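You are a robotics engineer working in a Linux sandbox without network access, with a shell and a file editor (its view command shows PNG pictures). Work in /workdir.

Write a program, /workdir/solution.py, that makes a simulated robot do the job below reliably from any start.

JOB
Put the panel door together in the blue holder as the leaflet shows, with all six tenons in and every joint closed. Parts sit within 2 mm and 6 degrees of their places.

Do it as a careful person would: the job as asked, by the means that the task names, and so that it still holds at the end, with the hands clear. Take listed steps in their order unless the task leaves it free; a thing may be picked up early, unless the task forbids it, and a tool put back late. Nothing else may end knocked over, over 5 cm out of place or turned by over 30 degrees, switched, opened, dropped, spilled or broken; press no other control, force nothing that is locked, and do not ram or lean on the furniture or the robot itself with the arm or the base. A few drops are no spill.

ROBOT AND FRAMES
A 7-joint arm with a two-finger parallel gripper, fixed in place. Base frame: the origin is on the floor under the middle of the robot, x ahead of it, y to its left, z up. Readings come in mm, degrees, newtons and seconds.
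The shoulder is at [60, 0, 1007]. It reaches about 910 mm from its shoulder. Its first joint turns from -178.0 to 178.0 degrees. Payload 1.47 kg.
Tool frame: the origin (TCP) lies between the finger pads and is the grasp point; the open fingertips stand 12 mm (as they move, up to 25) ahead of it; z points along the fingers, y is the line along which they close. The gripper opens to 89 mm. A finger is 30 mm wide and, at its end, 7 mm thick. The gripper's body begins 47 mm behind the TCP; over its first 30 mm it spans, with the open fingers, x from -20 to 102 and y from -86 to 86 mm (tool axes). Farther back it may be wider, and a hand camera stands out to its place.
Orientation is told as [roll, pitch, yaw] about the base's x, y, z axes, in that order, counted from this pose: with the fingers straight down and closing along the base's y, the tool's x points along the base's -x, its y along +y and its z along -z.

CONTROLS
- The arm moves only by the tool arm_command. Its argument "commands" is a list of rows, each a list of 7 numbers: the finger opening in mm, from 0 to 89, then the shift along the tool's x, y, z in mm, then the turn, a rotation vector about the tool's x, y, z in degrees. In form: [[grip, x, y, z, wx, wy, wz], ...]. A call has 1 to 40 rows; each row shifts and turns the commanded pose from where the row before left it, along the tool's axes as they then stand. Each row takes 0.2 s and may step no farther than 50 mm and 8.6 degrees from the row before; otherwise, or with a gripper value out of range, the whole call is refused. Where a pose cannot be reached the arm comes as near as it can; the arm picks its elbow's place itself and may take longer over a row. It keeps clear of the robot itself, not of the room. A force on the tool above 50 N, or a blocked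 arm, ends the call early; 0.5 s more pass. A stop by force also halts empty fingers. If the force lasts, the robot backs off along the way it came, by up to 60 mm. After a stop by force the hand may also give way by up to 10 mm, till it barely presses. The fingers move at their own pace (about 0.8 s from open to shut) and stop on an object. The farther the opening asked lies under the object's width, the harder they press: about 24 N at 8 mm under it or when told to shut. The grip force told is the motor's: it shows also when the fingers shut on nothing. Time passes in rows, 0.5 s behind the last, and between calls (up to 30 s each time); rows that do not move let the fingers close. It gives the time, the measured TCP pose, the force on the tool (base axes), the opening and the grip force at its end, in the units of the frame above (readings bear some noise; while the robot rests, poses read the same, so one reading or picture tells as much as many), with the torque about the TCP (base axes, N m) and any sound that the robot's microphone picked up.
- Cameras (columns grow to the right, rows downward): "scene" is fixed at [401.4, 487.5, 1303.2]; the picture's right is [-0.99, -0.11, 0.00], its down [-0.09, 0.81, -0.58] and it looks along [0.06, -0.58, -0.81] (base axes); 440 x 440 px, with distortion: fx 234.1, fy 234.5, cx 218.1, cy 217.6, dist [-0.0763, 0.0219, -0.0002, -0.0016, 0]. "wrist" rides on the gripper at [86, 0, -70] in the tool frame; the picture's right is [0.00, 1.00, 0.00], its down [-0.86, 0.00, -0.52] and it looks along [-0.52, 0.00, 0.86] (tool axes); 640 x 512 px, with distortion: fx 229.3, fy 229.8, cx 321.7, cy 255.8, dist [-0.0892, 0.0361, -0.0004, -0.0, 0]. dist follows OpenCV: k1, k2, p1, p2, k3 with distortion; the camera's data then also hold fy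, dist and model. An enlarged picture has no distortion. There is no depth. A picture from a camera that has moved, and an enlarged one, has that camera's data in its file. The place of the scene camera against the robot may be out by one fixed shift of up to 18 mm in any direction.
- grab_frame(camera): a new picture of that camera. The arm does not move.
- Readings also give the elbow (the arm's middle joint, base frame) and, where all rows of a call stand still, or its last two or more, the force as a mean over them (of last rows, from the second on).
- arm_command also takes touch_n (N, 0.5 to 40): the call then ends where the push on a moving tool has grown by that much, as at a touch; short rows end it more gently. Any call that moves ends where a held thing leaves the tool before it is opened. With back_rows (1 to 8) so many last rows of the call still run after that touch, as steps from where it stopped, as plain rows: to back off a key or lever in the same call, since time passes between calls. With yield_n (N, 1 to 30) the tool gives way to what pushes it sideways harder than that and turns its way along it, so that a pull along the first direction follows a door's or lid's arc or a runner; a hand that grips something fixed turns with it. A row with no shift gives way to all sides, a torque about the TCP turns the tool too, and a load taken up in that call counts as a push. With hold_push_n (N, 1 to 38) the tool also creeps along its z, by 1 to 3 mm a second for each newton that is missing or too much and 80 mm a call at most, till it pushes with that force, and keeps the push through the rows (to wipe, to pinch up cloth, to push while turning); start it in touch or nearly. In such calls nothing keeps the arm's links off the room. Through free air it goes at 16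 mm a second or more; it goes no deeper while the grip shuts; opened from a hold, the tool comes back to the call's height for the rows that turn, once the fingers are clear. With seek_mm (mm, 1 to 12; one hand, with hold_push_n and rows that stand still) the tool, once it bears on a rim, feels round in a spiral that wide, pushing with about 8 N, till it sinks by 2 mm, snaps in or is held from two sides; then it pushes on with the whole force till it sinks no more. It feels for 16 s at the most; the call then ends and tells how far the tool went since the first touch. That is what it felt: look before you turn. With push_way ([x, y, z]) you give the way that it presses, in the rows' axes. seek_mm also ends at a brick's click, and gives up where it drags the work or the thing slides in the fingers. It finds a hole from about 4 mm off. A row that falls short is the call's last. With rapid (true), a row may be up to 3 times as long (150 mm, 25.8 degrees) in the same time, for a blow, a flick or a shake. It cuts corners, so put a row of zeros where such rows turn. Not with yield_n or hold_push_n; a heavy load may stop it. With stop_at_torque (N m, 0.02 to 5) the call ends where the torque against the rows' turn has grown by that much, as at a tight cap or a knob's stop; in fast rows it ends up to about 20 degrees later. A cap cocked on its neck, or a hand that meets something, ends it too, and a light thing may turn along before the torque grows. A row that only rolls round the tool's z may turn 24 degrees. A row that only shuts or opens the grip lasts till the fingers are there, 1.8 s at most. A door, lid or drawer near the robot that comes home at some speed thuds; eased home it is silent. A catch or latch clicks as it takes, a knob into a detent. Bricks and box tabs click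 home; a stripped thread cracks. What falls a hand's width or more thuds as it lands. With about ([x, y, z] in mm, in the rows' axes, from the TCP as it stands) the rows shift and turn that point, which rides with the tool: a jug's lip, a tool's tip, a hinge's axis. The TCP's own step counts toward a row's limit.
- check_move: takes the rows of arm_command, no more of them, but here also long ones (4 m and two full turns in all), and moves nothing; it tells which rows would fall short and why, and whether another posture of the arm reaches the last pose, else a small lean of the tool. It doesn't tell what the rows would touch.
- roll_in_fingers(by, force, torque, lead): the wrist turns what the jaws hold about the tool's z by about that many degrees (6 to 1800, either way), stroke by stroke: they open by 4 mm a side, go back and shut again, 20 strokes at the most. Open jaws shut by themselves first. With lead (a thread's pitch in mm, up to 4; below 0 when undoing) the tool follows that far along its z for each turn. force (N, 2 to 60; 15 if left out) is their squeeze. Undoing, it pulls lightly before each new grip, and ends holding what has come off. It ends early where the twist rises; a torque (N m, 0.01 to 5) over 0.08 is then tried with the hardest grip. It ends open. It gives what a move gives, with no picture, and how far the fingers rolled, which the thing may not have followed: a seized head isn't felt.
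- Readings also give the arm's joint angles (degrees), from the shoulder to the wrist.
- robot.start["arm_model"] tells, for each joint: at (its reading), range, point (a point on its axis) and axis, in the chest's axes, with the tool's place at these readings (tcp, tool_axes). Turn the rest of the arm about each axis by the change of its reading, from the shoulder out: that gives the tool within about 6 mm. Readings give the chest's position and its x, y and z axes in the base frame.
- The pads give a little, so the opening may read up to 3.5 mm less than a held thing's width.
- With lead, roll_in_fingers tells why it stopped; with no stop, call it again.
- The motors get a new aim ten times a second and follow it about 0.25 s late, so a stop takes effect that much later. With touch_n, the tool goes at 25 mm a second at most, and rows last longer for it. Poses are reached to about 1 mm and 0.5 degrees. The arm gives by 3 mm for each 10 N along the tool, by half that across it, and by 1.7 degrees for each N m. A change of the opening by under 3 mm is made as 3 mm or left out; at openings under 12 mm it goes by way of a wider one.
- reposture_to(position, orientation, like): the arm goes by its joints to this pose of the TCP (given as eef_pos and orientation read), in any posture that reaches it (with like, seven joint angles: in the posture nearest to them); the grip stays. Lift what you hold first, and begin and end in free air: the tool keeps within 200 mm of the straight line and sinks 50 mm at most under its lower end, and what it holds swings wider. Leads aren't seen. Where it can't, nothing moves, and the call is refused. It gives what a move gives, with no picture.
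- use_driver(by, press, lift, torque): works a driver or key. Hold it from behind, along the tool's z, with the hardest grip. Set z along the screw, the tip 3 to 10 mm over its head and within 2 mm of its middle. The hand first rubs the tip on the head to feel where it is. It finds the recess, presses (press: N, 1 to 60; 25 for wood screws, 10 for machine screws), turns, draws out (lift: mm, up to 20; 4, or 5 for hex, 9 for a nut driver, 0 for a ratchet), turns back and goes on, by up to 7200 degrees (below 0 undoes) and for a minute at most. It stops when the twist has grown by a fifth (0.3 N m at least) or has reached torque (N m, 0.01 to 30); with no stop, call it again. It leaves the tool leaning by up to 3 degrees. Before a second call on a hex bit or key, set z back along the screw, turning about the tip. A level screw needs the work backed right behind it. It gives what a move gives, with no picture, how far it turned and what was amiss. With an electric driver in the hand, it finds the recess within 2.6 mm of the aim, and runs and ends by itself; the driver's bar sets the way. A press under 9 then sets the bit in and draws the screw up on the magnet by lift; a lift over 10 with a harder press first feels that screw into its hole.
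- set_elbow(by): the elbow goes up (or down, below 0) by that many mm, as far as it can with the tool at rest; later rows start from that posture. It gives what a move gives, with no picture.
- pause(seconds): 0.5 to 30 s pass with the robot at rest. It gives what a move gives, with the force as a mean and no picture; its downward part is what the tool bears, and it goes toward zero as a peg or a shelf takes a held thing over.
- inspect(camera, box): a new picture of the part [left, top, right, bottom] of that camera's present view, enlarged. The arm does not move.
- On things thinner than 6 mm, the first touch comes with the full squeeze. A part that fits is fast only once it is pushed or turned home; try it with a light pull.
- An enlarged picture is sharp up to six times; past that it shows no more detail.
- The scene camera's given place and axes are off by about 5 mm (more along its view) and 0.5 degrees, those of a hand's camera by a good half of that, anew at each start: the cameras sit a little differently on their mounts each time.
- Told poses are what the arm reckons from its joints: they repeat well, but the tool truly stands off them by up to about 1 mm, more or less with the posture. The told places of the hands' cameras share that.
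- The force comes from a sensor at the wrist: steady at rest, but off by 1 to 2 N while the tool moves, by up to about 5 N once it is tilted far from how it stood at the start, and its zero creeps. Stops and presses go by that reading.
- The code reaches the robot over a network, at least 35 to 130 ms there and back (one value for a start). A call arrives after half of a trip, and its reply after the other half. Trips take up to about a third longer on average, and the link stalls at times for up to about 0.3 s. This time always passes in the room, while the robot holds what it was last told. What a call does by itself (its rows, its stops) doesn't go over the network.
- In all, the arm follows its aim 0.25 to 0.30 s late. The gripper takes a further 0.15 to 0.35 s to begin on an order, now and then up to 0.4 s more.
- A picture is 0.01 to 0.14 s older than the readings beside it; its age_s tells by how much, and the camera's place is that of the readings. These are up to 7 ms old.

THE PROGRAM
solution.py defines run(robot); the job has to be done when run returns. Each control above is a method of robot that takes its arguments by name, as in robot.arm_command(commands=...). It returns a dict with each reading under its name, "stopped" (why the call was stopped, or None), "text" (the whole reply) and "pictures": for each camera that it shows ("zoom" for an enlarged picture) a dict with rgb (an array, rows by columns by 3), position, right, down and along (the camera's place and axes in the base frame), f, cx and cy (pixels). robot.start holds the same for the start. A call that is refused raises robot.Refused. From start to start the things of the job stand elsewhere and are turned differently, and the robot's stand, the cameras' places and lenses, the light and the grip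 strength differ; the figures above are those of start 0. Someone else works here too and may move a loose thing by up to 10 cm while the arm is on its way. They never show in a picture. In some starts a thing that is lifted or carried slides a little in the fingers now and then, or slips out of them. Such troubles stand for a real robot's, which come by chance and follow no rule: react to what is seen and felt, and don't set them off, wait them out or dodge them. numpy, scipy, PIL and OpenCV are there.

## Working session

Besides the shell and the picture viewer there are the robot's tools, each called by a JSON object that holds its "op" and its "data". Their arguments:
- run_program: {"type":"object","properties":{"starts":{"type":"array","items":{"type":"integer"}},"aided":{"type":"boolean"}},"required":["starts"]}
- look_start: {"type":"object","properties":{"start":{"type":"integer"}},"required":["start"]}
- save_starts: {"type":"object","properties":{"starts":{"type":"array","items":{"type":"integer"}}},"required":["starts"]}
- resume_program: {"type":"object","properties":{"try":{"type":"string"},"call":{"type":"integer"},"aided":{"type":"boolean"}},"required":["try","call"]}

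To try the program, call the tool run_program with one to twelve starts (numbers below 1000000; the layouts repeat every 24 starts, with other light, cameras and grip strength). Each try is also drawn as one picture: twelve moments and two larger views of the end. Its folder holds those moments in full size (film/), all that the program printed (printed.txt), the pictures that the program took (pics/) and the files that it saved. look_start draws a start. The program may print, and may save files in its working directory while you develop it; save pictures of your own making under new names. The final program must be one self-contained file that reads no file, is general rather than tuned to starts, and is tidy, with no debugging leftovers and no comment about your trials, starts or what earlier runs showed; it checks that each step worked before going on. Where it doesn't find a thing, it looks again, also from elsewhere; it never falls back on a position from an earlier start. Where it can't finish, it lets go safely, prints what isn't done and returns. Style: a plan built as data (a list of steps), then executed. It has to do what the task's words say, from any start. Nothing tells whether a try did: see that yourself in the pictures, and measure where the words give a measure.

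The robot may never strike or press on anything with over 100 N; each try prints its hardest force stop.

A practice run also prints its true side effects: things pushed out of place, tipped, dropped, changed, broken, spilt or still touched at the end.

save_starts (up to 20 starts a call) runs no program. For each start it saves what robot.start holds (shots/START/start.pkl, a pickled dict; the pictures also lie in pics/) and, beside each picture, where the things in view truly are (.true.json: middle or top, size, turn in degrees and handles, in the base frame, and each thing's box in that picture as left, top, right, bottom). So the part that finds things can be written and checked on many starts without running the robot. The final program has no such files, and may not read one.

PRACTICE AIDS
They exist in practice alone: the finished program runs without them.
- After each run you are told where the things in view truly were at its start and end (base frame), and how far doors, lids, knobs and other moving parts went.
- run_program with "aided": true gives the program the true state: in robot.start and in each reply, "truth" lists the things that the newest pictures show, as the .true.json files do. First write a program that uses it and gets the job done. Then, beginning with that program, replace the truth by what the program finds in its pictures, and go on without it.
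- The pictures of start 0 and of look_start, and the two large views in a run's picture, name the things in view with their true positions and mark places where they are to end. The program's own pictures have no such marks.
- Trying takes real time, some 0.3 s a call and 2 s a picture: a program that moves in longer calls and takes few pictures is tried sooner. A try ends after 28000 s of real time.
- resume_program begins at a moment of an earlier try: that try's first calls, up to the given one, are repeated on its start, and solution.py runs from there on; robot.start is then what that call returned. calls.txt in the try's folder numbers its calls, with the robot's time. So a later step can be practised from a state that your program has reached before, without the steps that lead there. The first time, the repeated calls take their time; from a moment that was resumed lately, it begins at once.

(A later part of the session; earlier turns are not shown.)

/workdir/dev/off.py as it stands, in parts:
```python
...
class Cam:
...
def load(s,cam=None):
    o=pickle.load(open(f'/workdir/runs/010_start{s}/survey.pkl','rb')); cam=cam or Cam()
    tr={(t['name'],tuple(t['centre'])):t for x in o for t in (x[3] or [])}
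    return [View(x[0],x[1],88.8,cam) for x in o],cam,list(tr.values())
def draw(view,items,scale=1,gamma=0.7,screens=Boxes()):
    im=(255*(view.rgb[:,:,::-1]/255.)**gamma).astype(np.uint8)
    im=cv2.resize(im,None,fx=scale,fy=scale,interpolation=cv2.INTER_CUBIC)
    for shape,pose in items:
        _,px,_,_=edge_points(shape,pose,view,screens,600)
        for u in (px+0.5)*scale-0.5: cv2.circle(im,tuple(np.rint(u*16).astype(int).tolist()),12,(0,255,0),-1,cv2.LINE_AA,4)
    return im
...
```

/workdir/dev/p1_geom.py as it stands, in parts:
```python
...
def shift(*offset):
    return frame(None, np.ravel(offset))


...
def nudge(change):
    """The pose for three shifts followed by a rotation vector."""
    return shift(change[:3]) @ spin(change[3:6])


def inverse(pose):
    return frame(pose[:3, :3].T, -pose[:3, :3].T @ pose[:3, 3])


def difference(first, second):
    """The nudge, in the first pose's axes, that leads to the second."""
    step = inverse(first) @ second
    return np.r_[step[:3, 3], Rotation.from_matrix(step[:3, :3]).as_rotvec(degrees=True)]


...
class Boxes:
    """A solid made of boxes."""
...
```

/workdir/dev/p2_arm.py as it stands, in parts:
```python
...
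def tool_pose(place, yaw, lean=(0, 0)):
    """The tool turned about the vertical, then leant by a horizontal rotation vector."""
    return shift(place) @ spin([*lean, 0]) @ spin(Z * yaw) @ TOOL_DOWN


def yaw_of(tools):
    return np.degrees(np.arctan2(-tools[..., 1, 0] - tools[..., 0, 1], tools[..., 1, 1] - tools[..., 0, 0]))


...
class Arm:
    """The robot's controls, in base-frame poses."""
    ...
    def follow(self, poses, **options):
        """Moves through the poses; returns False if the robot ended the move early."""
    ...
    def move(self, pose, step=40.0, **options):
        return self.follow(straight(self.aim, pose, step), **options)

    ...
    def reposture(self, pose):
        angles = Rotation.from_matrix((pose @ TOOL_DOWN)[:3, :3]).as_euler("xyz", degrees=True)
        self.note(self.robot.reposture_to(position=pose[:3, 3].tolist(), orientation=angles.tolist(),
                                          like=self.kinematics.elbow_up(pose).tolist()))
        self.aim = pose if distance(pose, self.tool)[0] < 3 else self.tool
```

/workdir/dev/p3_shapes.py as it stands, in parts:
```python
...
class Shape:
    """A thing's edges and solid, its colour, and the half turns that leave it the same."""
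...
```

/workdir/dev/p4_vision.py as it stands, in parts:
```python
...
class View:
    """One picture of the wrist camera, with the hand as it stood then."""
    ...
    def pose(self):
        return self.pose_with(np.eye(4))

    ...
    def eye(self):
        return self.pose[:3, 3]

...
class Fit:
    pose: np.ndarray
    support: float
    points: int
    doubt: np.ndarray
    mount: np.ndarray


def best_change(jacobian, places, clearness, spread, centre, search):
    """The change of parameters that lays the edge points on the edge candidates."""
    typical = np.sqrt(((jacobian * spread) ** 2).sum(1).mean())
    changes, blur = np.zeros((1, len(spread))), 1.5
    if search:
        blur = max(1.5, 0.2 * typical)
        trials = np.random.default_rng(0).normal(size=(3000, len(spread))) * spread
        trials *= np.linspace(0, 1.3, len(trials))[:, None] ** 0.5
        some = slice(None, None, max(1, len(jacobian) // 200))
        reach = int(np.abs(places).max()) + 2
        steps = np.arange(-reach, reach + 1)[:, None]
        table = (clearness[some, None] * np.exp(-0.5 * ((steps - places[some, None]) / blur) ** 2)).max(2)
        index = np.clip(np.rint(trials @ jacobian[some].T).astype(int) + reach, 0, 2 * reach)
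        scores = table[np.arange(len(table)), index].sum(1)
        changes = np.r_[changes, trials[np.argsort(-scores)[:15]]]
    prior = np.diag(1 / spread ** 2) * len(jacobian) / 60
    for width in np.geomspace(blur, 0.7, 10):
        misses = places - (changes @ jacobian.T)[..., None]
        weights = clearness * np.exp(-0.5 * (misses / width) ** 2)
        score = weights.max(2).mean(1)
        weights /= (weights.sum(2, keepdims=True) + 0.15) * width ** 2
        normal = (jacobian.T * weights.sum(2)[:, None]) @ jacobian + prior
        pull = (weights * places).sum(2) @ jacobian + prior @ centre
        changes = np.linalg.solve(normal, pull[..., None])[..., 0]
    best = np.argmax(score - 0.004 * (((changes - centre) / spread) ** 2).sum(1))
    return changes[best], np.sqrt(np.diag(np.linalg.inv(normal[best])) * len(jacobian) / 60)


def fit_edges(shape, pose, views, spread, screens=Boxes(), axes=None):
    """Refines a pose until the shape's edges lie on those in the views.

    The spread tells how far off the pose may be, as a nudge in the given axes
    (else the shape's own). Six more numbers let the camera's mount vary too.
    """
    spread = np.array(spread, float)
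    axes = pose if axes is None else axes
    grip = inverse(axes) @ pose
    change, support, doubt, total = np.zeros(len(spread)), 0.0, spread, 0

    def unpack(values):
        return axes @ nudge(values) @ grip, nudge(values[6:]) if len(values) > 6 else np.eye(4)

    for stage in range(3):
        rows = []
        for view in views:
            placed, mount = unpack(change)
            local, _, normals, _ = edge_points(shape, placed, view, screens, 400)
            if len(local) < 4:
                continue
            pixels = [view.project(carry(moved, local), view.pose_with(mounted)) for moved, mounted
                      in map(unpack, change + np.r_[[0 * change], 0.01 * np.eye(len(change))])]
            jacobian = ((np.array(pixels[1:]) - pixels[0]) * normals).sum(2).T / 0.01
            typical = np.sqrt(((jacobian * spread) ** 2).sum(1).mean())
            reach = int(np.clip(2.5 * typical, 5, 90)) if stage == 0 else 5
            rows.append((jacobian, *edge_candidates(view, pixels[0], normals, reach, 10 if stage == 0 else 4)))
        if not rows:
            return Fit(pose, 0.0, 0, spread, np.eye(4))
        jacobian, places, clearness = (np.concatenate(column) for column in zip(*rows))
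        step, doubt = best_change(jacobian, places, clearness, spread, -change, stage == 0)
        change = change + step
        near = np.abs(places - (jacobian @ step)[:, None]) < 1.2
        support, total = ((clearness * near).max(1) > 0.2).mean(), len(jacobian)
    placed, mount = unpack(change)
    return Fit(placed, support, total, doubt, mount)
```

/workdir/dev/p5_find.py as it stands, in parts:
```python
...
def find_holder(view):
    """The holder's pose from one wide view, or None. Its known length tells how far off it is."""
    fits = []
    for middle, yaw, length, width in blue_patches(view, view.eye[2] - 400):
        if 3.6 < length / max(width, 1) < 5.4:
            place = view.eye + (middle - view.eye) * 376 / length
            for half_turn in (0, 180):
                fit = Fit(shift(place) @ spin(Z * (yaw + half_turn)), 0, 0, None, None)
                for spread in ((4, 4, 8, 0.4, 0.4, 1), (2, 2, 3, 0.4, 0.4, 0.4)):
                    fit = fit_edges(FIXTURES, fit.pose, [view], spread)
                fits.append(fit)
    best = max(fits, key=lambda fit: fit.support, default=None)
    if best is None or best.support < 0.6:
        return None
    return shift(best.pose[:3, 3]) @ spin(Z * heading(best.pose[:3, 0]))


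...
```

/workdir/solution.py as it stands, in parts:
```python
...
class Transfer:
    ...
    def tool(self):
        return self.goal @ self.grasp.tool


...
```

View /workdir/runs/012_start12/film.png

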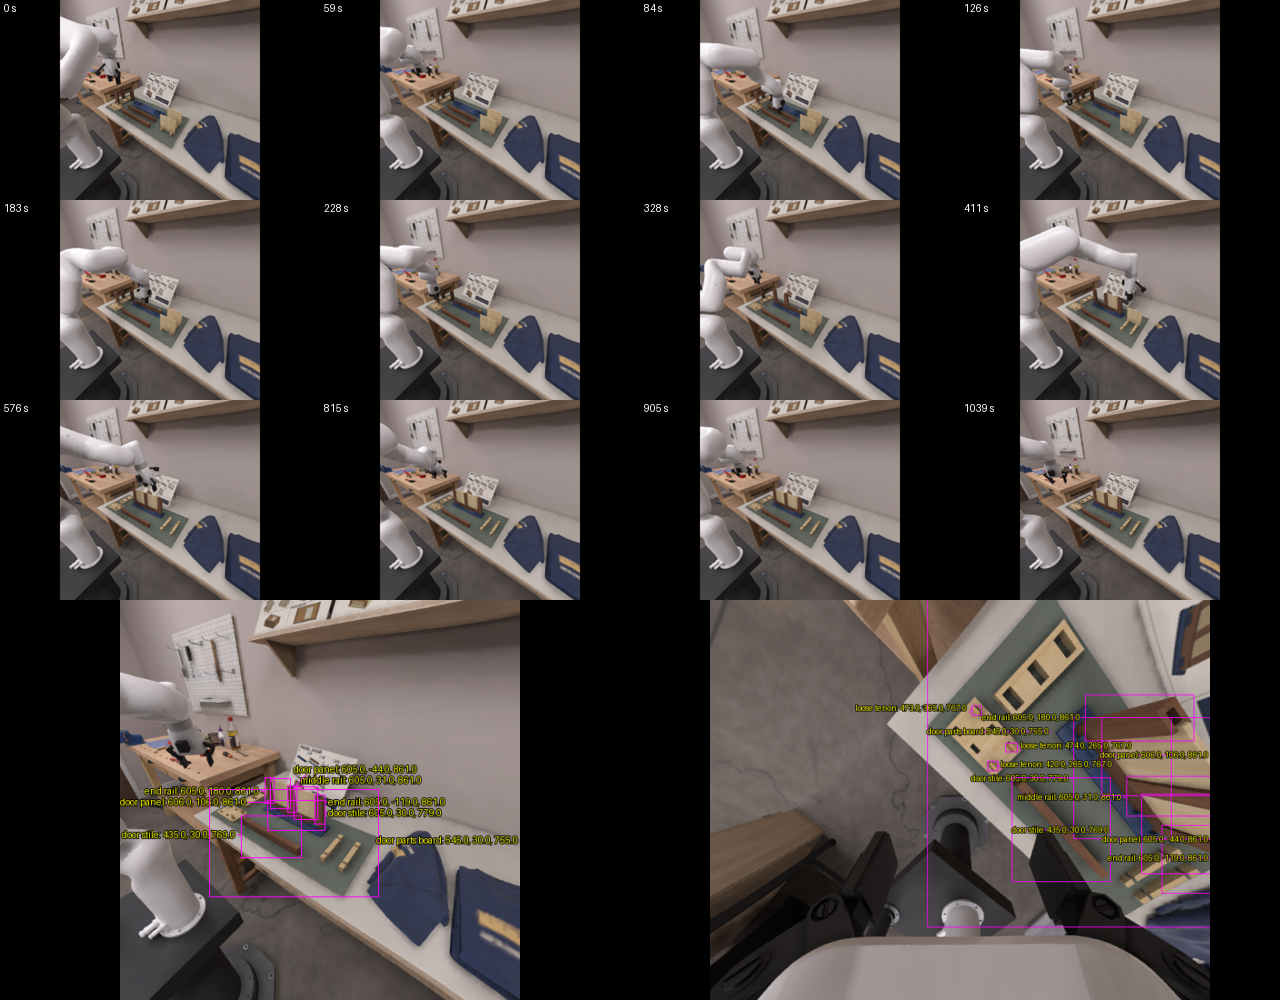

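```bash
cd /workdir; sed -n 49,111p runs/012_start12/log.txt | cut -c1-200
```

```text
059   104 FIT tenon@[419.4 365.7 766.9] yaw-90 tilt0.0 -> [150.    0.   39.5] w8 lean 0/0 cost 0.5 [ 0.  0. 13.]
061   112   fit measure_seat assembly [61] [ 0.15 -0.67  0.23 -0.   -0.05 -0.07] sup 0.80 n 277
066   123   fit examine tenon [63, 66] [ 0.93  0.37  0.83  0.16  0.92 -0.21] sup 0.83 n 318
066   123   fit examine tenon [66] [ 0.03  0.03 -0.   -0.09  0.01  0.05] sup 0.86 n 162
070   130   picked gap 8.1 F [ 0.5 -0.3  0.1] q [ 29.  19.  18. 117.  -8.  45. -39.]
072   137   fit measure_grip tenon [72] [-0.79  0.53  0.22 -0.68 -0.23 -0.15] sup 0.66 n 209
072   137   fit measure_grip tenon [72] [-0.83  0.49  6.23 -0.85  1.7   0.27] sup 0.63 n 213
076   141   settled [ 0.4  -0.2   0.08] [-0.18  0.42 -0.01] bias [ 0.4  -0.24 -0.11] q [  9.  26. -24. 106.  12.  51.  70.]
077   144   stop: stopped in row 10: the force on the tool changed by as much as was asked; the commanded pose now lies on the row's line, as far along as the tool got [-0.1 -0.2  1. ] gap 8.1
077   144   lower: above 0.68 off [ 0.85 -0.43] F [-0.1 -0.2  1. ]
080   146   fit release tenon [80] [-0.27 -0.24  0.18 -0.14  0.    0.16] sup 0.98 n 95
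080   146 FIT tenon@[419.5 315.7 766.9] yaw-90 tilt0.0 -> [ 0.   0.  39.5] w8 lean 0/0 cost 0.5 [ 0.  0. 13.]
082   154   fit measure_seat assembly [82] [-0.41 -0.02 -0.03 -0.    0.    0.02] sup 0.80 n 271
087   160   fit examine tenon [84, 87] [ 1.35  0.37  0.22  0.31  0.4  -0.09] sup 0.85 n 316
087   160   fit examine tenon [87] [-0.05  0.01  0.06 -0.04 -0.03 -0.  ] sup 0.90 n 160
091   167   picked gap 8.1 F [ 0.3 -0.3  0.2] q [ 21.  13.  21. 125.  -7.  42. -44.]
093   171   fit measure_grip tenon [93] [-0.45 -0.17 -0.39  0.43 -0.07  0.25] sup 0.77 n 214
093   171   fit measure_grip tenon [93] [-0.41 -0.18 -0.44  0.47 -0.1   0.37] sup 0.75 n 215
097   175   settled [-0.18  0.26  0.13] [-0.07 -0.18  0.28] bias [0.12 0.26 0.09] q [ -4.  22.   8. 109.  -4.  49. -84.]
098   176   stop: stopped in row 5: the force on the tool changed by as much as was asked; the commanded pose now lies on the row's line, as far along as the tool got [ 0.5 -0.5  0.9] gap 8.1
098   176   lower: above 19.03 off [ 0.21 -0.54] F [ 0.5 -0.5  0.9]
100   177   fit measure_grip tenon [100] [ 0.14  0.   -0.1   1.02 -0.11  0.05] sup 0.71 n 250
100   177   fit measure_grip tenon [100] [ 0.2   0.   -0.15  1.04 -0.19  0.08] sup 0.72 n 250
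104   182   settled [ 0.04 -0.06  0.23] [-0.05  0.42 -0.15] bias [ 0.29 -0.01  0.01] q [ -4.  21.   8. 110.  -4.  48. -85.]
105   183   stop: stopped in row 5: the force on the tool changed by as much as was asked; the commanded pose now lies on the row's line, as far along as the tool got [ 0.6 -0.5  0.6] gap 8.1
105   183   lower: above 18.93 off [0.77 0.16] F [ 0.6 -0.5  0.6]
107   184   fit measure_grip tenon [107] [ 0.04 -0.03 -0.03  0.21 -0.11  0.05] sup 0.73 n 250
107   184   fit measure_grip tenon [107] [-0.66  0.27  0.53  0.69  0.76 -0.86] sup 0.77 n 247
111   188   settled [-0.03 -0.29  0.26] [-0.15 -0.2  -0.11] bias [ 0.55 -0.66 -0.3 ] q [ -4.  21.   8. 110.  -4.  47. -85.]
112   190   stop: stopped in row 5: the force on the tool changed by as much as was asked; the commanded pose now lies on the row's line, as far along as the tool got [ 0.7 -0.2  3.3] gap 8.1
112   190   lower: above 19.06 off [ 1.97 -1.84] F [ 0.7 -0.2  3.3]
114   190   fit measure_grip tenon [114] [-0.17 -0.22 -0.08 -0.4   0.03  0.15] sup 0.74 n 235
114   190   fit measure_grip tenon [114] [-0.65 -0.21  0.27 -0.37  0.72  0.18] sup 0.73 n 237
118   195   settled [-0.47 -0.08 -0.27] [-0.15  0.04  0.05] bias [ 1.69 -0.53  2.16] q [ -4.  21.   8. 110.  -4.  48. -84.]
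119   196   stop: stopped in row 5: the force on the tool changed by as much as was asked; the commanded pose now lies on the row's line, as far along as the tool got [ 0.  -0.1  1.1] gap 8.1
119   196   lower: above 19.13 off [0.21 0.89] F [ 0.  -0.1  1.1]
121   197   fit measure_grip tenon [121] [ 0.55  0.15 -0.26  0.26  0.09 -0.01] sup 0.75 n 250
121   197   fit measure_grip tenon [121] [ 0.59  0.16 -0.3   0.26  0.09 -0.02] sup 0.74 n 250
125   201   settled [ 0.75 -0.66 -0.21] [-0.09 -0.37  0.02] bias [ 0.44 -0.42  0.34] q [ -4.  21.   8. 110.  -5.  48. -84.]
126   203   stop: stopped in row 5: the force on the tool changed by as much as was asked; the commanded pose now lies on the row's line, as far along as the tool got [ 0.4 -0.1  0.6] gap 8.1
126   203   lower: above 19.39 off [ 1.76 -0.15] F [ 0.4 -0.1  0.6]
128   204   fit measure_grip tenon [128] [-0.29  0.16  0.01 -0.15 -0.1  -0.01] sup 0.74 n 250
128   204   fit measure_grip tenon [128] [-0.45  0.17  0.13 -0.14  0.1  -0.02] sup 0.77 n 249
131   207   settled [-0.13  0.09  0.19] [0.06 0.03 0.02] bias [ 0.77  0.57 -0.22] q [ -5.  21.   9. 110.  -4.  48. -85.]
132   208   stop: stopped in row 5: the force on the tool changed by as much as was asked; the commanded pose now lies on the row's line, as far along as the tool got [ 0.4 -0.1  0.7] gap 8.1
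132   208   lower: above 19.29 off [-0.21  0.01] F [ 0.4 -0.1  0.7]
134   209   fit measure_grip tenon [134] [ 0.2  -0.19  0.25  0.13  0.02 -0.1 ] sup 0.73 n 250
134   209   fit measure_grip tenon [134] [-0.27 -0.18  0.61  0.15  0.65 -0.11] sup 0.73 n 250
138   213   settled [-0.08 -0.62  0.04] [-0.11 -0.06  0.12] bias [ 0.67 -0.44  0.08] q [ -5.  21.   8. 110.  -4.  48. -85.]
139   216   stop: stopped in row 10: the force on the tool changed by as much as was asked; the commanded pose now lies on the row's line, as far along as the tool got [ 0.1 -0.3  1.2] gap 8.1
139   216   lower: above 0.74 off [-0.12 -2.55] F [ 0.1 -0.3  1.2]
142   219   fit release tenon [142] [ 0.69 -0.06  0.47 -0.16 -0.83  0.72] sup 0.78 n 101
142   219 FIT tenon@[474.5 315.8 766.9] yaw-90 tilt0.0 -> [-150.     0.    39.5] w8 lean 0/0 cost 0.4 [ 0.  0. 13.]
144   222   fit measure_seat assembly [144] [ 1.98  0.19  0.16 -0.02 -0.01 -0.11] sup 0.88 n 273
149   228   fit examine tenon [146, 149] [ 0.97  0.38  0.79  0.21  1.13 -0.19] sup 0.83 n 319
149   228   fit examine tenon [149] [ 0.01  0.02  0.04 -0.08 -0.05  0.01] sup 0.90 n 162
153   235   picked gap 8.1 F [ 0.4 -0.4  0.3] q [ 18.  20.  20. 116.  -8.  44. -47.]
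155   237   fit measure_grip tenon [155] [-0.68 -0.27  0.47 -0.54 -0.76 -0.26] sup 0.72 n 213
155   237   fit measure_grip tenon [155] [-0.68 -0.28  0.61 -0.61 -1.01 -0.33] sup 0.75 n 214
159   242   settled [0.45 1.42 0.25] [-0.06 -0.12  0.14] bias [0.03 0.6  0.12] q [  6.  28.  14. 100.  -7.  54. -67.]
160   244   stop: stopped in row 10: the force on the tool changed by as much as was asked; the commanded pose now lies on the row's line, as far along as the tool got [ 0.2 -0.5  0.7] gap 8.1
160   244   lower: above 0.25 off [0.33 0.85] F [ 0.2 -0.5  0.7]
163   247   fit release tenon [163] [-0.62  0.26 -0.02  0.11 -0.19 -0.29] sup 1.00 n 95
```

```bash
cd /workdir/dev; cat >> off.py <<'EOF'
import json
def run_fits(run):
    F=pickle.load(open(f'/workdir/runs/{run}/fits.pkl','rb'))
    for f in F: f['run']=run
    return F
def run_view(run,meta,tool,opening,cam):
    c=meta.get('call'); fs=glob.glob(f'/workdir/runs/{run}/pics/{c:03d}_*.png')
    fs=[f for f in fs if 'scene' not in f]
    pic=dict(meta); pic['rgb']=cv2.imread(fs[0])[:,:,::-1].copy()
    return View(pic,tool,opening,cam)
def unpack_fit(f):
    cam=Cam(); cam.mount=f['mount']; cam.board_tint=f['tint']
    views=[run_view(f['run'],*v,cam) for v in f['views']]
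    shape=Shape(f['name'],f['edges'],Boxes(*f['solid']))
    return shape,views,Boxes(*f['screens'])
def tile(ims,cols):
    h=max(i.shape[0] for i in ims); w=max(i.shape[1] for i in ims)
    ims=[np.pad(i,((0,h-i.shape[0]),(0,w-i.shape[1]),(0,0))) for i in ims]
    while len(ims)%cols: ims.append(ims[0]*0)
    return np.vstack([np.hstack(ims[i:i+cols]) for i in range(0,len(ims),cols)])
def show_fits(F,calls,out,cols=2,scale=1,which=-1):
    ims=[]
    for c in calls:
        f=[f for f in F if f['n']==c][0]; shape,views,screens=unpack_fit(f)
        im=draw(views[which],[(shape,f['result'])],scale,screens=screens); cv2.putText(im,'%d %s'%(c,f['who']),(5,15),0,0.5,(0,255,255)); ims.append(im)
    cv2.imwrite(out,tile(ims,cols))
EOF
cat > v1.py <<'EOF'
from off import *
F=run_fits('012_start12')
show_fits(F,[82,93,100,142],'/tmp/a.png')
EOF
python v1.py
```

```text
Traceback (most recent call last):
  File "/workdir/dev/v1.py", line 3, in <module>
    show_fits(F,[82,93,100,142],'/tmp/a.png')
    ~~~~~~~~~^^^^^^^^^^^^^^^^^^^^^^^^^^^^^^^^
  File "/workdir/dev/off.py", line 75, in show_fits
    f=[f for f in F if f['n']==c][0]; shape,views,screens=unpack_fit(f)
                                                          ~~~~~~~~~~^^^
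  File "/workdir/dev/off.py", line 64, in unpack_fit
    views=[run_view(f['run'],*v,cam) for v in f['views']]
           ~~~~~~~~^^^^^^^^^^^^^^^^^
  File "/workdir/dev/off.py", line 60, in run_view
    pic=dict(meta); pic['rgb']=cv2.imread(fs[0])[:,:,::-1].copy()
                                          ~~^^^
IndexError: list index out of range
```

View /tmp/a.png

```text
The path /tmp/a.png does not exist. Please provide a valid path.
```

```bash
cd /workdir; ls runs/012_start12/pics | head -70 | tr '\n' ' '; sed -n 78,100p runs/012_start12/calls.txt | cut -c1-150
```

```text
000_scene.json 000_scene.png 000_wrist.json 000_wrist.png 003_wrist.json 003_wrist.png 006_wrist.json 006_wrist.png 008_wrist.json 008_wrist.png 011_wrist.json 011_wrist.png 013_wrist.json 013_wrist.png 016_wrist.json 016_wrist.png 018_wrist.json 018_wrist.png 019_zoom.json 019_zoom.png 022_zoom.json 022_zoom.png 024_zoom.json 024_zoom.png 027_zoom.json 027_zoom.png 029_zoom.json 029_zoom.png 032_zoom.json 032_zoom.png 034_zoom.json 034_zoom.png 037_zoom.json 037_zoom.png 039_zoom.json 039_zoom.png 042_zoom.json 042_zoom.png 044_zoom.json 044_zoom.png 045_wrist.json 045_wrist.png 048_zoom.json 048_zoom.png 055_zoom.json 055_zoom.png 064_zoom.json 064_zoom.png 072_zoom.json 072_zoom.png 075_zoom.json 075_zoom.png 078_zoom.json 078_zoom.png 079_wrist.json 079_wrist.png 081_zoom.json 081_zoom.png 089_zoom.json 089_zoom.png 098_zoom.json 098_zoom.png 101_zoom.json 101_zoom.png 103_zoom.json 103_zoom.png 104_wrist.json 104_wrist.png 106_zoom.json 106_zoom.png 78 144.9 s arm_command
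79 146.4 s arm_command
80 146.4 s inspect
81 153.5 s arm_command
82 153.5 s inspect
83 157.0 s arm_command
84 157.1 s inspect
85 157.2 s grab_frame
86 160.1 s arm_command
87 160.2 s inspect
88 161.2 s arm_command
89 163.7 s arm_command
90 165.3 s arm_command
91 167.3 s arm_command
92 170.7 s arm_command
93 170.8 s inspect
94 172.0 s arm_command
95 173.0 s arm_command
96 174.0 s arm_command
97 175.0 s arm_command
98 176.5 s arm_command
99 177.3 s arm_command
100 177.4 s inspect
```

```bash
cd /workdir/dev; python - <<'EOF'
import re
s=open('off.py').read()
old=s[s.index("    c=meta.get('call')"):s.index("    return View(pic,tool,opening,cam)")]
new='''    pic=dict(meta); pic['rgb']=cv2.imread(pic_files(run)[meta.get('call',0)])[:,:,::-1].copy()
'''
s=s.replace(old,new).replace("def run_view(","""@cache
def pic_files(run):
    calls=[0]+[int(l.split()[0]) for l in open(f'/workdir/runs/{run}/calls.txt') if 'inspect' in l or 'grab_frame' in l]
    fs=sorted((f for f in glob.glob(f'/workdir/runs/{run}/pics/*.png') if 'scene' not in f),key=lambda f:int(os.path.basename(f).split('_')[0]))
    assert len(fs)==len(calls),(len(fs),len(calls))
    return dict(zip(calls,fs))
def run_view(""")
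open('off.py','w').write(s)
EOF
python v1.py
```

```text
(no output)
```

View /tmp/a.png

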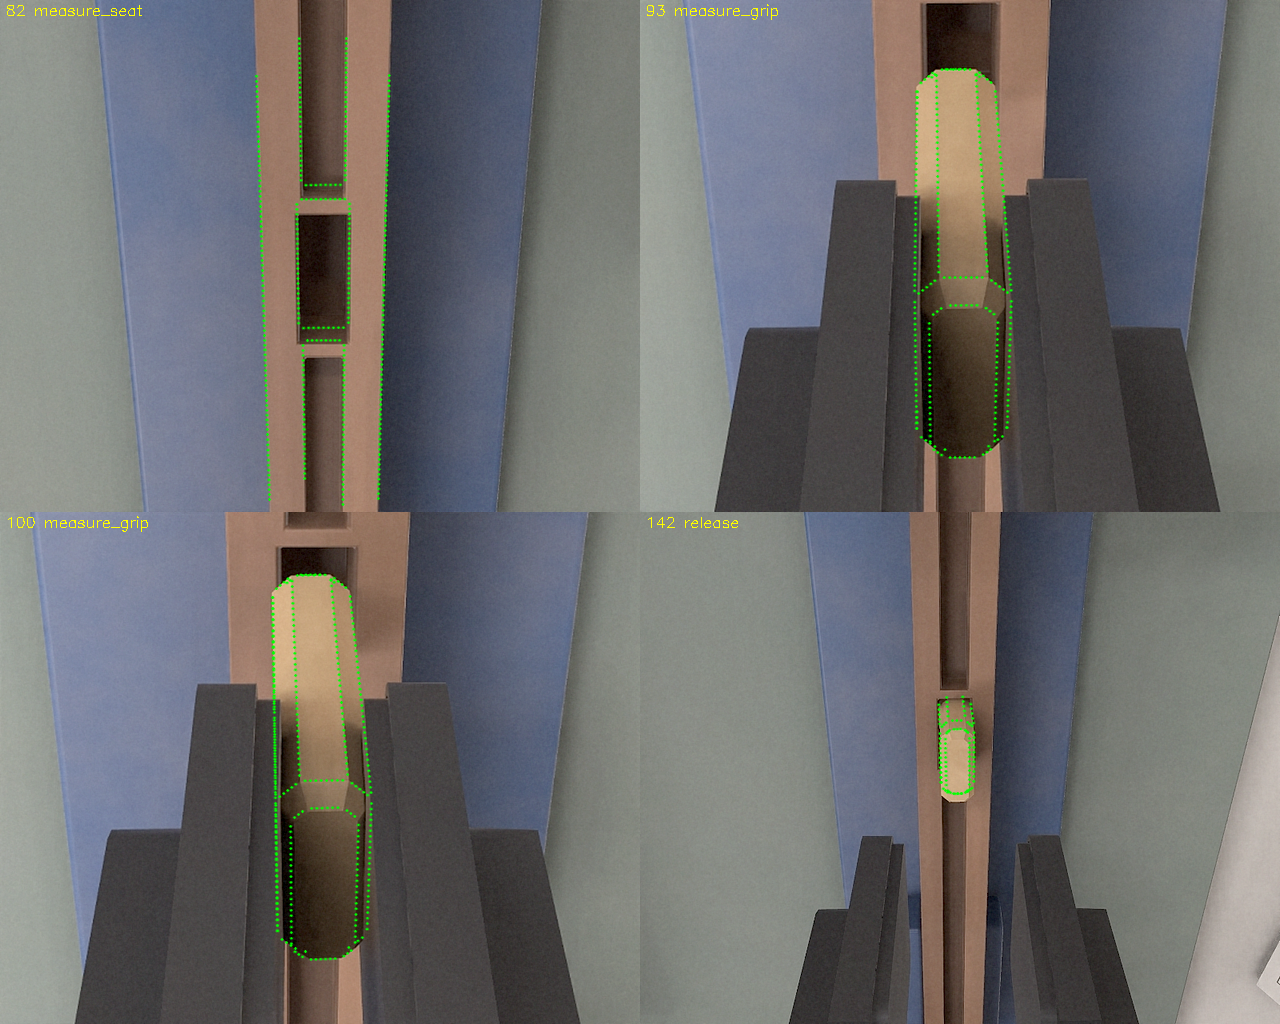

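```bash
cd /workdir/dev; cat > x1.py <<'EOF'

def run(robot):
    np.set_printoptions(precision=2, suppress=True, linewidth=200)
    arm = Arm(robot); out = open('log.txt', 'w'); rng = np.random.default_rng(0)
    def err(tag):
        d = Rotation.from_matrix(arm.tool[:3, :3] @ arm.aim[:3, :3].T).as_rotvec(degrees=True)
        print(tag, (arm.tool - arm.aim)[:3, 3], d, arm.joints, file=out, flush=True)
    P = tool_pose((560, 30, 1010), 90)
    arm.move(raised_(arm.aim, 30)); arm.reposture(P); arm.aim = P; err('rep')
    arm.follow([P]*3); err('still')
    for t in range(5):
        arm.follow([P @ nudge(rng.normal(size=6) * (20, 20, 20, 4, 4, 4)), P, P]); err('arrive')
        arm.follow([P]*10); err(' wait  ')
        v = rng.choice((-1, 1), 6) * (1, 1, 1, .3, .3, .3)
        arm.follow([P @ nudge(v * a * (-1) ** i) for i, a in enumerate(np.linspace(2.5, 0, 10)) for _ in (0, 1)] + [P]); err(' degaus')
        for k in range(3):
            arm.move(raised_(arm.aim, -6), 2.5); err(' down  ')
        arm.move(raised_(arm.aim, -6), 2.5, touch_n=10); err(' touchd')
    for ax in (X, Y):
        arm.move(P)
        for s in [1] * 8 + [-1] * 10:
            arm.follow([shift(ax * s * 0.3) @ arm.aim] * 2); print('step', (arm.aim - P)[:3, 3], (arm.tool - P)[:3, 3], file=out, flush=True)
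def raised_(p, h): return shift(Z * h) @ p
EOF
cp ../solution.py /tmp/solution_keep.py; cat p1_geom.py p2_arm.py x1.py > ../solution.py
```

```text
(no output)
```

{"op": "run_program", "data": {"starts": [12]}}

```text
start 12: the program ran to its end; ended at 114 s after 76 calls; force stops 0; side effects: none; picture: runs/013_start12/film.png
truly, at the start (base frame, mm): door stile middle [510.0, 30.0, 769.0], turned -90.0 degrees; door stile middle [435.0, 30.0, 769.0], turned -90.0 degrees; end rail middle [518.0, 383.0, 811.0], turned 99.0 degrees; middle rail middle [635.0, 270.0, 811.0], turned -174.0 degrees; end rail middle [614.0, 410.0, 811.0], turned -164.0 degrees; loose tenon middle [420.0, 365.0, 767.0], turned -90.0 degrees; loose tenon middle [420.0, 315.0, 767.0], turned -90.0 degrees; loose tenon middle [420.0, 265.0, 767.0], turned -90.0 degrees; loose tenon middle [475.0, 365.0, 767.0], turned -90.0 degrees; loose tenon middle [475.0, 315.0, 767.0], turned -90.0 degrees; loose tenon middle [475.0, 265.0, 767.0], turned -90.0 degrees; door panel middle [482.0, -270.0, 818.0], turned -90.0 degrees; door panel middle [582.0, -270.0, 818.0], turned -90.0 degrees; door parts board middle [545.0, 30.0, 755.0], turned -90.0 degrees; door holder middle [605.0, 30.0, 763.0], turned -90.0 degrees
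truly, at the end (base frame, mm): door stile middle [510.0, 30.0, 769.0], turned -90.0 degrees; door stile middle [435.0, 30.0, 769.0], turned -90.0 degrees; end rail middle [518.0, 383.0, 811.0], turned 99.0 degrees; middle rail middle [635.0, 270.0, 811.0], turned -174.0 degrees; end rail middle [614.0, 410.0, 811.0], turned -164.0 degrees; loose tenon middle [420.0, 365.0, 767.0], turned -90.0 degrees; loose tenon middle [420.0, 315.0, 767.0], turned -90.0 degrees; loose tenon middle [420.0, 265.0, 767.0], turned -90.0 degrees; loose tenon middle [475.0, 365.0, 767.0], turned -90.0 degrees; loose tenon middle [475.0, 315.0, 767.0], turned -90.0 degrees; loose tenon middle [475.0, 265.0, 767.0], turned -90.0 degrees; door panel middle [482.0, -270.0, 818.0], turned -90.0 degrees; door panel middle [582.0, -270.0, 818.0], turned -90.0 degrees; door holder middle [605.0, 30.0, 763.0], turned -90.0 degrees; door parts board middle [545.0, 30.0, 755.0], turned -90.0 degrees; door leaflet middle [870.0, 65.0, 873.0], turned -98.0 degrees
```

```bash
cd /workdir; cat runs/013_start12/log.txt | cut -c1-150
```

```text
rep [ 0.4 -0.1  0.3] [-0.2 -0.1  0.1] [  3.8   4.6  -0.3 104.4  -0.2  71.   93.4]
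still [0.3 0.  0.4] [-0.2 -0.1  0.2] [  3.8   4.6  -0.4 104.4  -0.2  71.   93.4]
arrive [-0.3 -0.6  0.7] [-0.  -0.2 -0.2] [  3.8   4.4  -0.4 104.6   0.   70.9  93.6]
 wait   [-0.2 -0.7  0.5] [-0.  -0.2 -0.2] [  3.8   4.4  -0.4 104.6   0.   70.9  93.6]
 degaus [ 0.3  0.2 -0.1] [-0.   0.2  0.1] [  3.8   4.8  -0.4 104.1   0.1  71.3  93.3]
 down   [ 0.5  0.1 -0.6] [-0.   0.2  0.1] [  3.9   5.   -0.4 104.9   0.1  70.3  93.3]
 down   [-0.2  0.1 -0.1] [-0.   0.2  0.2] [  3.8   5.   -0.4 105.8   0.1  69.4  93.2]
 down   [ 0.2 -0.2  0.3] [-0.   0.2  0.1] [  3.8   5.2  -0.5 106.5   0.1  68.5  93.2]
 touchd [ 0.1 -0.2 -0.6] [-0.   0.3  0.1] [  3.8   5.5  -0.5 107.3   0.1  67.5  93.2]
arrive [ 0.2 -0.2  0. ] [0.1 0.  0.1] [  3.9   4.7  -0.6 104.3   0.2  71.1  93.2]
 wait   [ 0.3 -0.1  0. ] [0.1 0.  0.1] [  3.9   4.7  -0.6 104.3   0.2  71.1  93.2]
 degaus [-0.1 -0.4  0.4] [ 0.1 -0.2 -0.3] [  3.9   4.4  -0.6 104.6   0.1  70.8  93.6]
 down   [-0.2 -0.5  0. ] [ 0.1 -0.2 -0.3] [  3.9   4.6  -0.6 105.5   0.1  69.8  93.6]
 down   [-0.1 -0.3 -0.3] [ 0.1 -0.2 -0.3] [  4.    4.7  -0.6 106.3   0.1  68.8  93.6]
 down   [ 0.  -0.5  0.1] [ 0.1 -0.2 -0.3] [  4.    4.9  -0.6 107.    0.1  67.9  93.6]
 touchd [-0.1 -0.4  0.2] [ 0.1 -0.2 -0.3] [  4.    5.1  -0.6 107.7   0.1  67.   93.6]
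arrive [-0.5  0.2  0.7] [ 0.1 -0.  -0. ] [  3.8   4.5  -0.5 104.3   0.2  71.1  93.3]
 wait   [-0.5  0.2  0.5] [ 0.1 -0.  -0. ] [  3.8   4.5  -0.5 104.3   0.2  71.1  93.3]
 degaus [-0.1  0.  -0.3] [-0.1 -0.2 -0.1] [  3.9   4.4  -0.4 104.7  -0.1  70.7  93.7]
 down   [0.3 0.1 0. ] [-0.1 -0.2 -0.1] [  3.9   4.6  -0.4 105.4  -0.1  69.8  93.7]
 down   [ 0.   0.4 -0.4] [-0.1 -0.2 -0.1] [  3.9   4.7  -0.4 106.3  -0.1  68.8  93.7]
 down   [0.1 0.3 0.1] [-0.1 -0.2 -0.1] [  3.9   4.9  -0.4 106.9  -0.1  67.9  93.7]
 touchd [-0.1  0.5 -0.1] [-0.1 -0.2 -0.1] [  3.9   5.1  -0.4 107.8  -0.1  67.   93.7]
arrive [-0.4  0.1  0.6] [-0.  0. -0.] [  3.9   4.5  -0.5 104.4   0.   71.1  93.5]
 wait   [-0.3  0.2  0.4] [-0.  0. -0.] [  3.9   4.5  -0.5 104.4   0.   71.1  93.5]
 degaus [-0.6  0.   0. ] [ 0.   0.2 -0.2] [  3.9   4.6  -0.5 104.3   0.   71.2  93.6]
 down   [-0.2  0.3  0.5] [ 0.   0.2 -0.2] [  3.9   4.8  -0.5 105.    0.   70.4  93.7]
 down   [-0.6  0.1 -0.6] [ 0.   0.2 -0.2] [  3.9   5.   -0.5 105.9   0.   69.3  93.7]
 down   [0.  0.2 0. ] [ 0.   0.2 -0.2] [  3.9   5.2  -0.5 106.6   0.   68.4  93.7]
 touchd [-0.3  0.2 -0.6] [ 0.   0.2 -0.2] [  3.9   5.4  -0.5 107.4   0.   67.4  93.7]
arrive [-0.2 -0.3  0.1] [-0.  -0.  -0.1] [  3.8   4.6  -0.4 104.4   0.   71.   93.5]
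 wait   [-0.1 -0.3  0.1] [-0.  -0.  -0.1] [  3.8   4.6  -0.4 104.4   0.   71.   93.5]
 degaus [-0.5  0.  -0.2] [ 0.1 -0.  -0.1] [  3.8   4.5  -0.4 104.6   0.1  70.9  93.4]
 down   [-0.5 -0.3  0. ] [ 0.1 -0.  -0.1] [  3.8   4.6  -0.4 105.3   0.1  70.   93.4]
 down   [-0.3 -0.2 -0.4] [ 0.1 -0.  -0.1] [  3.8   4.8  -0.4 106.1   0.1  69.   93.4]
 down   [ 0.  -0.1  0. ] [ 0.1 -0.  -0.1] [  3.8   5.   -0.4 106.8   0.1  68.1  93.4]
 touchd [-0.1  0.1  0.2] [ 0.1 -0.  -0.1] [  3.8   5.2  -0.4 107.6   0.1  67.2  93.4]
step [ 0.3 -0.   0. ] [-0.3 -0.2  0.3]
step [ 0.6 -0.   0. ] [ 1.1 -0.3  0.2]
step [ 0.9 -0.   0. ] [ 1.1 -0.2  0.3]
step [ 1.2 -0.   0. ] [ 1.1 -0.2  0.3]
step [ 1.5 -0.   0. ] [ 1.1 -0.2  0.3]
step [ 1.8 -0.   0. ] [1.7 0.3 0.1]
step [ 2.1 -0.   0. ] [1.7 0.2 0.2]
step [ 2.4 -0.   0. ] [ 2.3 -0.3  0.2]
step [ 2.1 -0.   0. ] [ 2.3 -0.1  0.3]
step [ 1.8 -0.   0. ] [ 2.3 -0.1  0.2]
step [ 1.5 -0.   0. ] [0.9 0.1 0.6]
step [ 1.2 -0.   0. ] [0.9 0.1 0.2]
step [ 0.9 -0.   0. ] [0.9 0.1 0.2]
step [ 0.6 -0.   0. ] [0.9 0.1 0.2]
step [ 0.3 -0.   0. ] [0.9 0.1 0.2]
step [ 0. -0.  0.] [ 0.  -0.4  0.3]
step [-0.3 -0.   0. ] [ 0.  -0.3  0.2]
step [-0.6 -0.   0. ] [-0.5  0.3  0.3]
step [0.  0.3 0. ] [0.  0.1 0.3]
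step [0.  0.6 0. ] [0.  0.1 0.3]
step [0.  0.9 0. ] [0.5 1.2 0.2]
step [0.  1.2 0. ] [0.6 1.1 0.3]
step [0.  1.5 0. ] [0.6 1.1 0.3]
step [0.  1.8 0. ] [-0.4  1.9  0.3]
step [0.  2.1 0. ] [-0.4  1.9  0.3]
step [0.  2.4 0. ] [-0.4  1.9  0.3]
step [0.  2.1 0. ] [-0.4  1.9  0.3]
step [0.  1.8 0. ] [-0.4  1.9  0.3]
step [0.  1.5 0. ] [-0.4  1.9  0.3]
step [0.  1.2 0. ] [0.3 0.9 0.1]
step [0.  0.9 0. ] [0.2 1.1 0.2]
step [0.  0.6 0. ] [0.3 1.  0.2]
step [0.  0.3 0. ] [-0.7  0.4  0.5]
step [ 0. -0.  0.] [ 0.  -0.5  0.3]
step [ 0.  -0.3  0. ] [ 0.  -0.3  0.3]
step [ 0.  -0.6  0. ] [ 0.  -0.3  0.3]
```

```bash
cd /workdir/dev
python - <<'EOF'
s=open('p4_vision.py').read()
old=s[s.index("def best_change("):s.index("def fit_edges(")]
new='''def best_change(jacobian, places, clearness, spread, centre, search):
    """The change of parameters that lays the edge points on the edge candidates."""
    prior = np.diag(1 / spread ** 2) * len(jacobian) / 60

    def best_of(changes, blur):
        for width in np.geomspace(blur, 0.7, 10):
            misses = places - (changes @ jacobian.T)[..., None]
            weights = clearness * np.exp(-0.5 * (misses / width) ** 2)
            score = weights.max(2).mean(1)
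            weights /= (weights.sum(2, keepdims=True) + 0.15) * width ** 2
            normal = (jacobian.T * weights.sum(2)[:, None]) @ jacobian + prior
            pull = (weights * places).sum(2) @ jacobian + prior @ centre
            changes = np.linalg.solve(normal, pull[..., None])[..., 0]
        return changes[np.argmax(score - 0.002 * (((changes - centre) / spread) ** 2).sum(1))]

    if not search:
        return best_of(np.zeros((1, len(spread))), 1.5)
    blur = max(1.5, 0.2 * np.sqrt(((jacobian * spread) ** 2).sum(1).mean()))
    trials = np.random.default_rng(0).normal(size=(3000, len(spread))) * spread
    trials *= np.linspace(0, 1.3, len(trials))[:, None] ** 0.5
    some = slice(None, None, max(1, len(jacobian) // 200))
    reach = int(np.abs(places).max()) + 2
    steps = np.arange(-reach, reach + 1)[:, None]
    table = (clearness[some, None] * np.exp(-0.5 * ((steps - places[some, None]) / blur) ** 2)).max(2)
    index = np.clip(np.rint(trials @ jacobian[some].T).astype(int) + reach, 0, 2 * reach)
    scores = table[np.arange(len(table)), index].sum(1)
    change = best_of(trials[np.r_[0, np.argsort(-scores)[:15]]], blur)
    # Few edges tell some directions apart, so each direction is also searched by itself.
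    ways = np.linalg.svd(jacobian * spread, full_matrices=False)[2][:5] * spread
    return best_of(change + (np.linspace(-3, 3, 15)[:, None, None] * ways).reshape(-1, len(spread)), 1.5)


'''
s=s.replace(old,new)
s=s.replace("    doubt: np.ndarray\n","").replace("    points: int\n","    points: int\n")
s=s.replace("change, support, doubt, total = np.zeros(len(spread)), 0.0, spread, 0","change, support, total = np.zeros(len(spread)), 0.0, 0")
s=s.replace("return Fit(pose, 0.0, 0, spread, np.eye(4))","return Fit(pose, 0.0, 0, np.eye(4))").replace("step, doubt = best_change","step = best_change").replace("Fit(placed, support, total, doubt, mount)","Fit(placed, support, total, mount)")
s=s.replace("reach = int(np.clip(2.5 * typical, 5, 90)) if stage == 0 else 5","reach = int(np.clip(3 * typical, 5, 90)) if stage == 0 else 5")
open('p4_vision.py','w').write(s)
s=open('p5_find.py').read()
s=s.replace(", 0, 0, None, None)",", 0, 0, None)")
open('p5_find.py','w').write(s)
EOF
cat > v2.py <<'EOF'
from off import *
F=run_fits(sys.argv[1]); who=sys.argv[2].split(',')
for f in F:
    if f['who'] not in who: continue
    shape,views,screens=unpack_fit(f); t=time.time()
    r=fit_edges(shape,f['pose'],views,f['spread'],screens,f['axes']); a=f['pose'] if f['axes'] is None else f['axes']
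    d0=difference(a,f['result']@inverse(f['pose'])@a); d=difference(a,r.pose@inverse(f['pose'])@a)
    print(f['n'],f['who'],f['name'],'yaw %.0f'%yaw_of(views[-1].tool),d,'%.2f'%r.support,'%.1fs'%(time.time()-t), ('WAS %s %.2f'%(d0,f['support'])) if np.abs(d-d0).max()>0.25 else '')
EOF
python v2.py 012_start12 measure_seat,release | head -40
```

```text
32 measure_seat assembly yaw -90 [ 1.64 -0.34 -0.15 -0.04 -0.03 -0.09] 0.81 0.3s 
59 release stile yaw -90 [-0.14 -0.08  0.9  -0.05  0.02  0.03] 0.97 0.1s 
61 measure_seat assembly yaw 90 [ 0.15 -0.67  0.23 -0.   -0.05 -0.07] 0.80 0.1s 
80 release tenon yaw 90 [-0.26 -0.24  0.17 -0.14 -0.    0.17] 0.98 0.1s 
82 measure_seat assembly yaw -90 [ 1.78 -0.01 -0.   -0.    0.    0.04] 0.81 0.1s WAS [-0.41 -0.02 -0.03 -0.    0.    0.02] 0.80
142 release tenon yaw -90 [ 1.95 -0.02  1.47  0.04  1.28  0.27] 0.98 0.1s WAS [ 0.69 -0.06  0.47 -0.16 -0.83  0.72] 0.78
144 measure_seat assembly yaw -90 [ 1.98  0.19  0.16 -0.02 -0.01 -0.12] 0.88 0.2s 
163 release tenon yaw -90 [-0.62  0.26 -0.02  0.11 -0.19 -0.29] 1.00 0.1s 
165 measure_seat assembly yaw -90 [ 1.24  0.18 -0.03  0.06 -0.04 -0.12] 0.91 0.1s 
184 release end rail yaw -90 [ 0.79 -0.03  0.25 -0.06  0.18 -0.04] 0.92 0.1s 
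186 measure_seat assembly yaw -90 [ 1.65  0.02  0.04 -0.07 -0.   -0.22] 0.93 0.1s 
205 release middle rail yaw -90 [-0.4  -0.6  -0.    0.17 -0.6  -0.42] 0.81 0.1s 
207 measure_seat assembly yaw 90 [-0.69 -0.86 -0.14 -0.15  0.01  0.01] 0.83 0.1s 
226 release end rail yaw 90 [ 0.54 -0.09 -0.28 -0.19 -0.    0.04] 0.87 0.1s 
230 measure_seat assembly yaw 90 [-1.   -0.94  0.01  0.13 -0.02 -0.04] 0.74 0.1s 
250 release panel yaw 90 [-1.38  0.12  0.89  0.01  0.03  0.02] 1.00 0.1s WAS [ 0.07  0.1  -0.35  0.    0.03  0.02] 0.99
254 measure_seat assembly yaw -90 [ 1.23 -0.12  0.1   0.18  0.02 -0.18] 0.79 0.2s 
274 release panel yaw -90 [-0.65 -0.44  0.42  0.06  0.03  0.01] 0.98 0.1s 
276 measure_seat assembly yaw -90 [ 0.91  0.25  0.07 -0.02 -0.02  0.24] 0.89 0.1s 
317 measure_seat assembly yaw -90 [ 0.99  0.18 -0.02 -0.02 -0.03  0.21] 0.84 0.1s 
341 measure_seat assembly yaw -90 [ 1.14  0.56  0.17 -0.02 -0.01  0.25] 0.90 0.1s 
```

```bash
cd /workdir/dev; sed -n 33,48p ../runs/012_start12/log.txt | cut -c1-170; cat > v1.py <<'EOF'
from off import *
F=run_fits('012_start12')
cs=[f['n'] for f in F if f['who']=='measure_grip'][:4:2]
print(cs)
show_fits(F,cs+[176,242],'/tmp/a.png') if 0 else None
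g=[f['n'] for f in F if f['who']=='measure_grip' and f['name'] in('end rail','panel')]
show_fits(F,cs+[g[0],g[-1]],'/tmp/a.png')
EOF
python v1.py
```

```text
028    62 FIT stile@[509.6  30.9 769.1] yaw90 tilt0.0 -> [ 0.  0. 20.] w20 lean 0/0 cost 0.3 [ 0.  0. 10.]
032    70   fit measure_seat assembly [30, 32] [ 1.64 -0.34 -0.15 -0.04 -0.03 -0.09] sup 0.81 n 527
039    79   fit examine stile [34, 36, 39] [-1.5  -0.05  0.01  0.06 -0.17 -0.05] sup 0.94 n 797
039    79   fit examine stile [39] [-0.04  0.09  0.05 -0.08  0.    0.04] sup 0.97 n 270
043    86   picked gap 20.0 F [ 0.3 -0.5 -1.3] q [ -5.   9.   8. 131.  -2.  40. -84.]
045    88   fit measure_grip stile [45] [-0.25 -0.76 -0.26 -0.31  0.11 -0.13] sup 0.98 n 244
045    88   fit measure_grip stile [45] [ 1.49 -0.78  0.02 -0.29  0.51 -0.12] sup 0.96 n 248
049    92   settled [ 0.01 -0.18 -0.7 ] [ 0.25 -0.16  0.29] bias [ 0.06  0.18 -0.41] q [ -4.  25.   7. 108.  -5.  47. -83.]
050    94   stop: stopped in row 6: the force on the tool changed by as much as was asked; the commanded pose now lies on the row's line, as far along as the tool got [ 0
050    94   lower: above 12.71 off [ 0.59 -0.99] F [ 0.6 -0.2 -0.3]
052    95   fit measure_grip stile [52] [-0.01  0.14 -0.27  0.02  2.72  0.06] sup 0.94 n 247
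052    95   fit measure_grip stile [52] [-0.66  0.15  0.24 -0.03  3.58  0.05] sup 0.97 n 243
055    98   settled [-0.25  0.01  0.18] [ 0.06  0.05 -0.03] bias [ 0.47 -1.39  0.09] q [ -2.  25.   7. 109.  -8.  47. -81.]
056   101   stop: stopped in row 10: the force on the tool changed by as much as was asked; the commanded pose now lies on the row's line, as far along as the tool got [-
056   101   lower: above 1.09 off [-0.38 -0.08] F [-0.3 -0.6  0.8]
059   104   fit release stile [59] [-0.14 -0.08  0.9  -0.05  0.02  0.03] sup 0.97 n 266
[45, 52]
```

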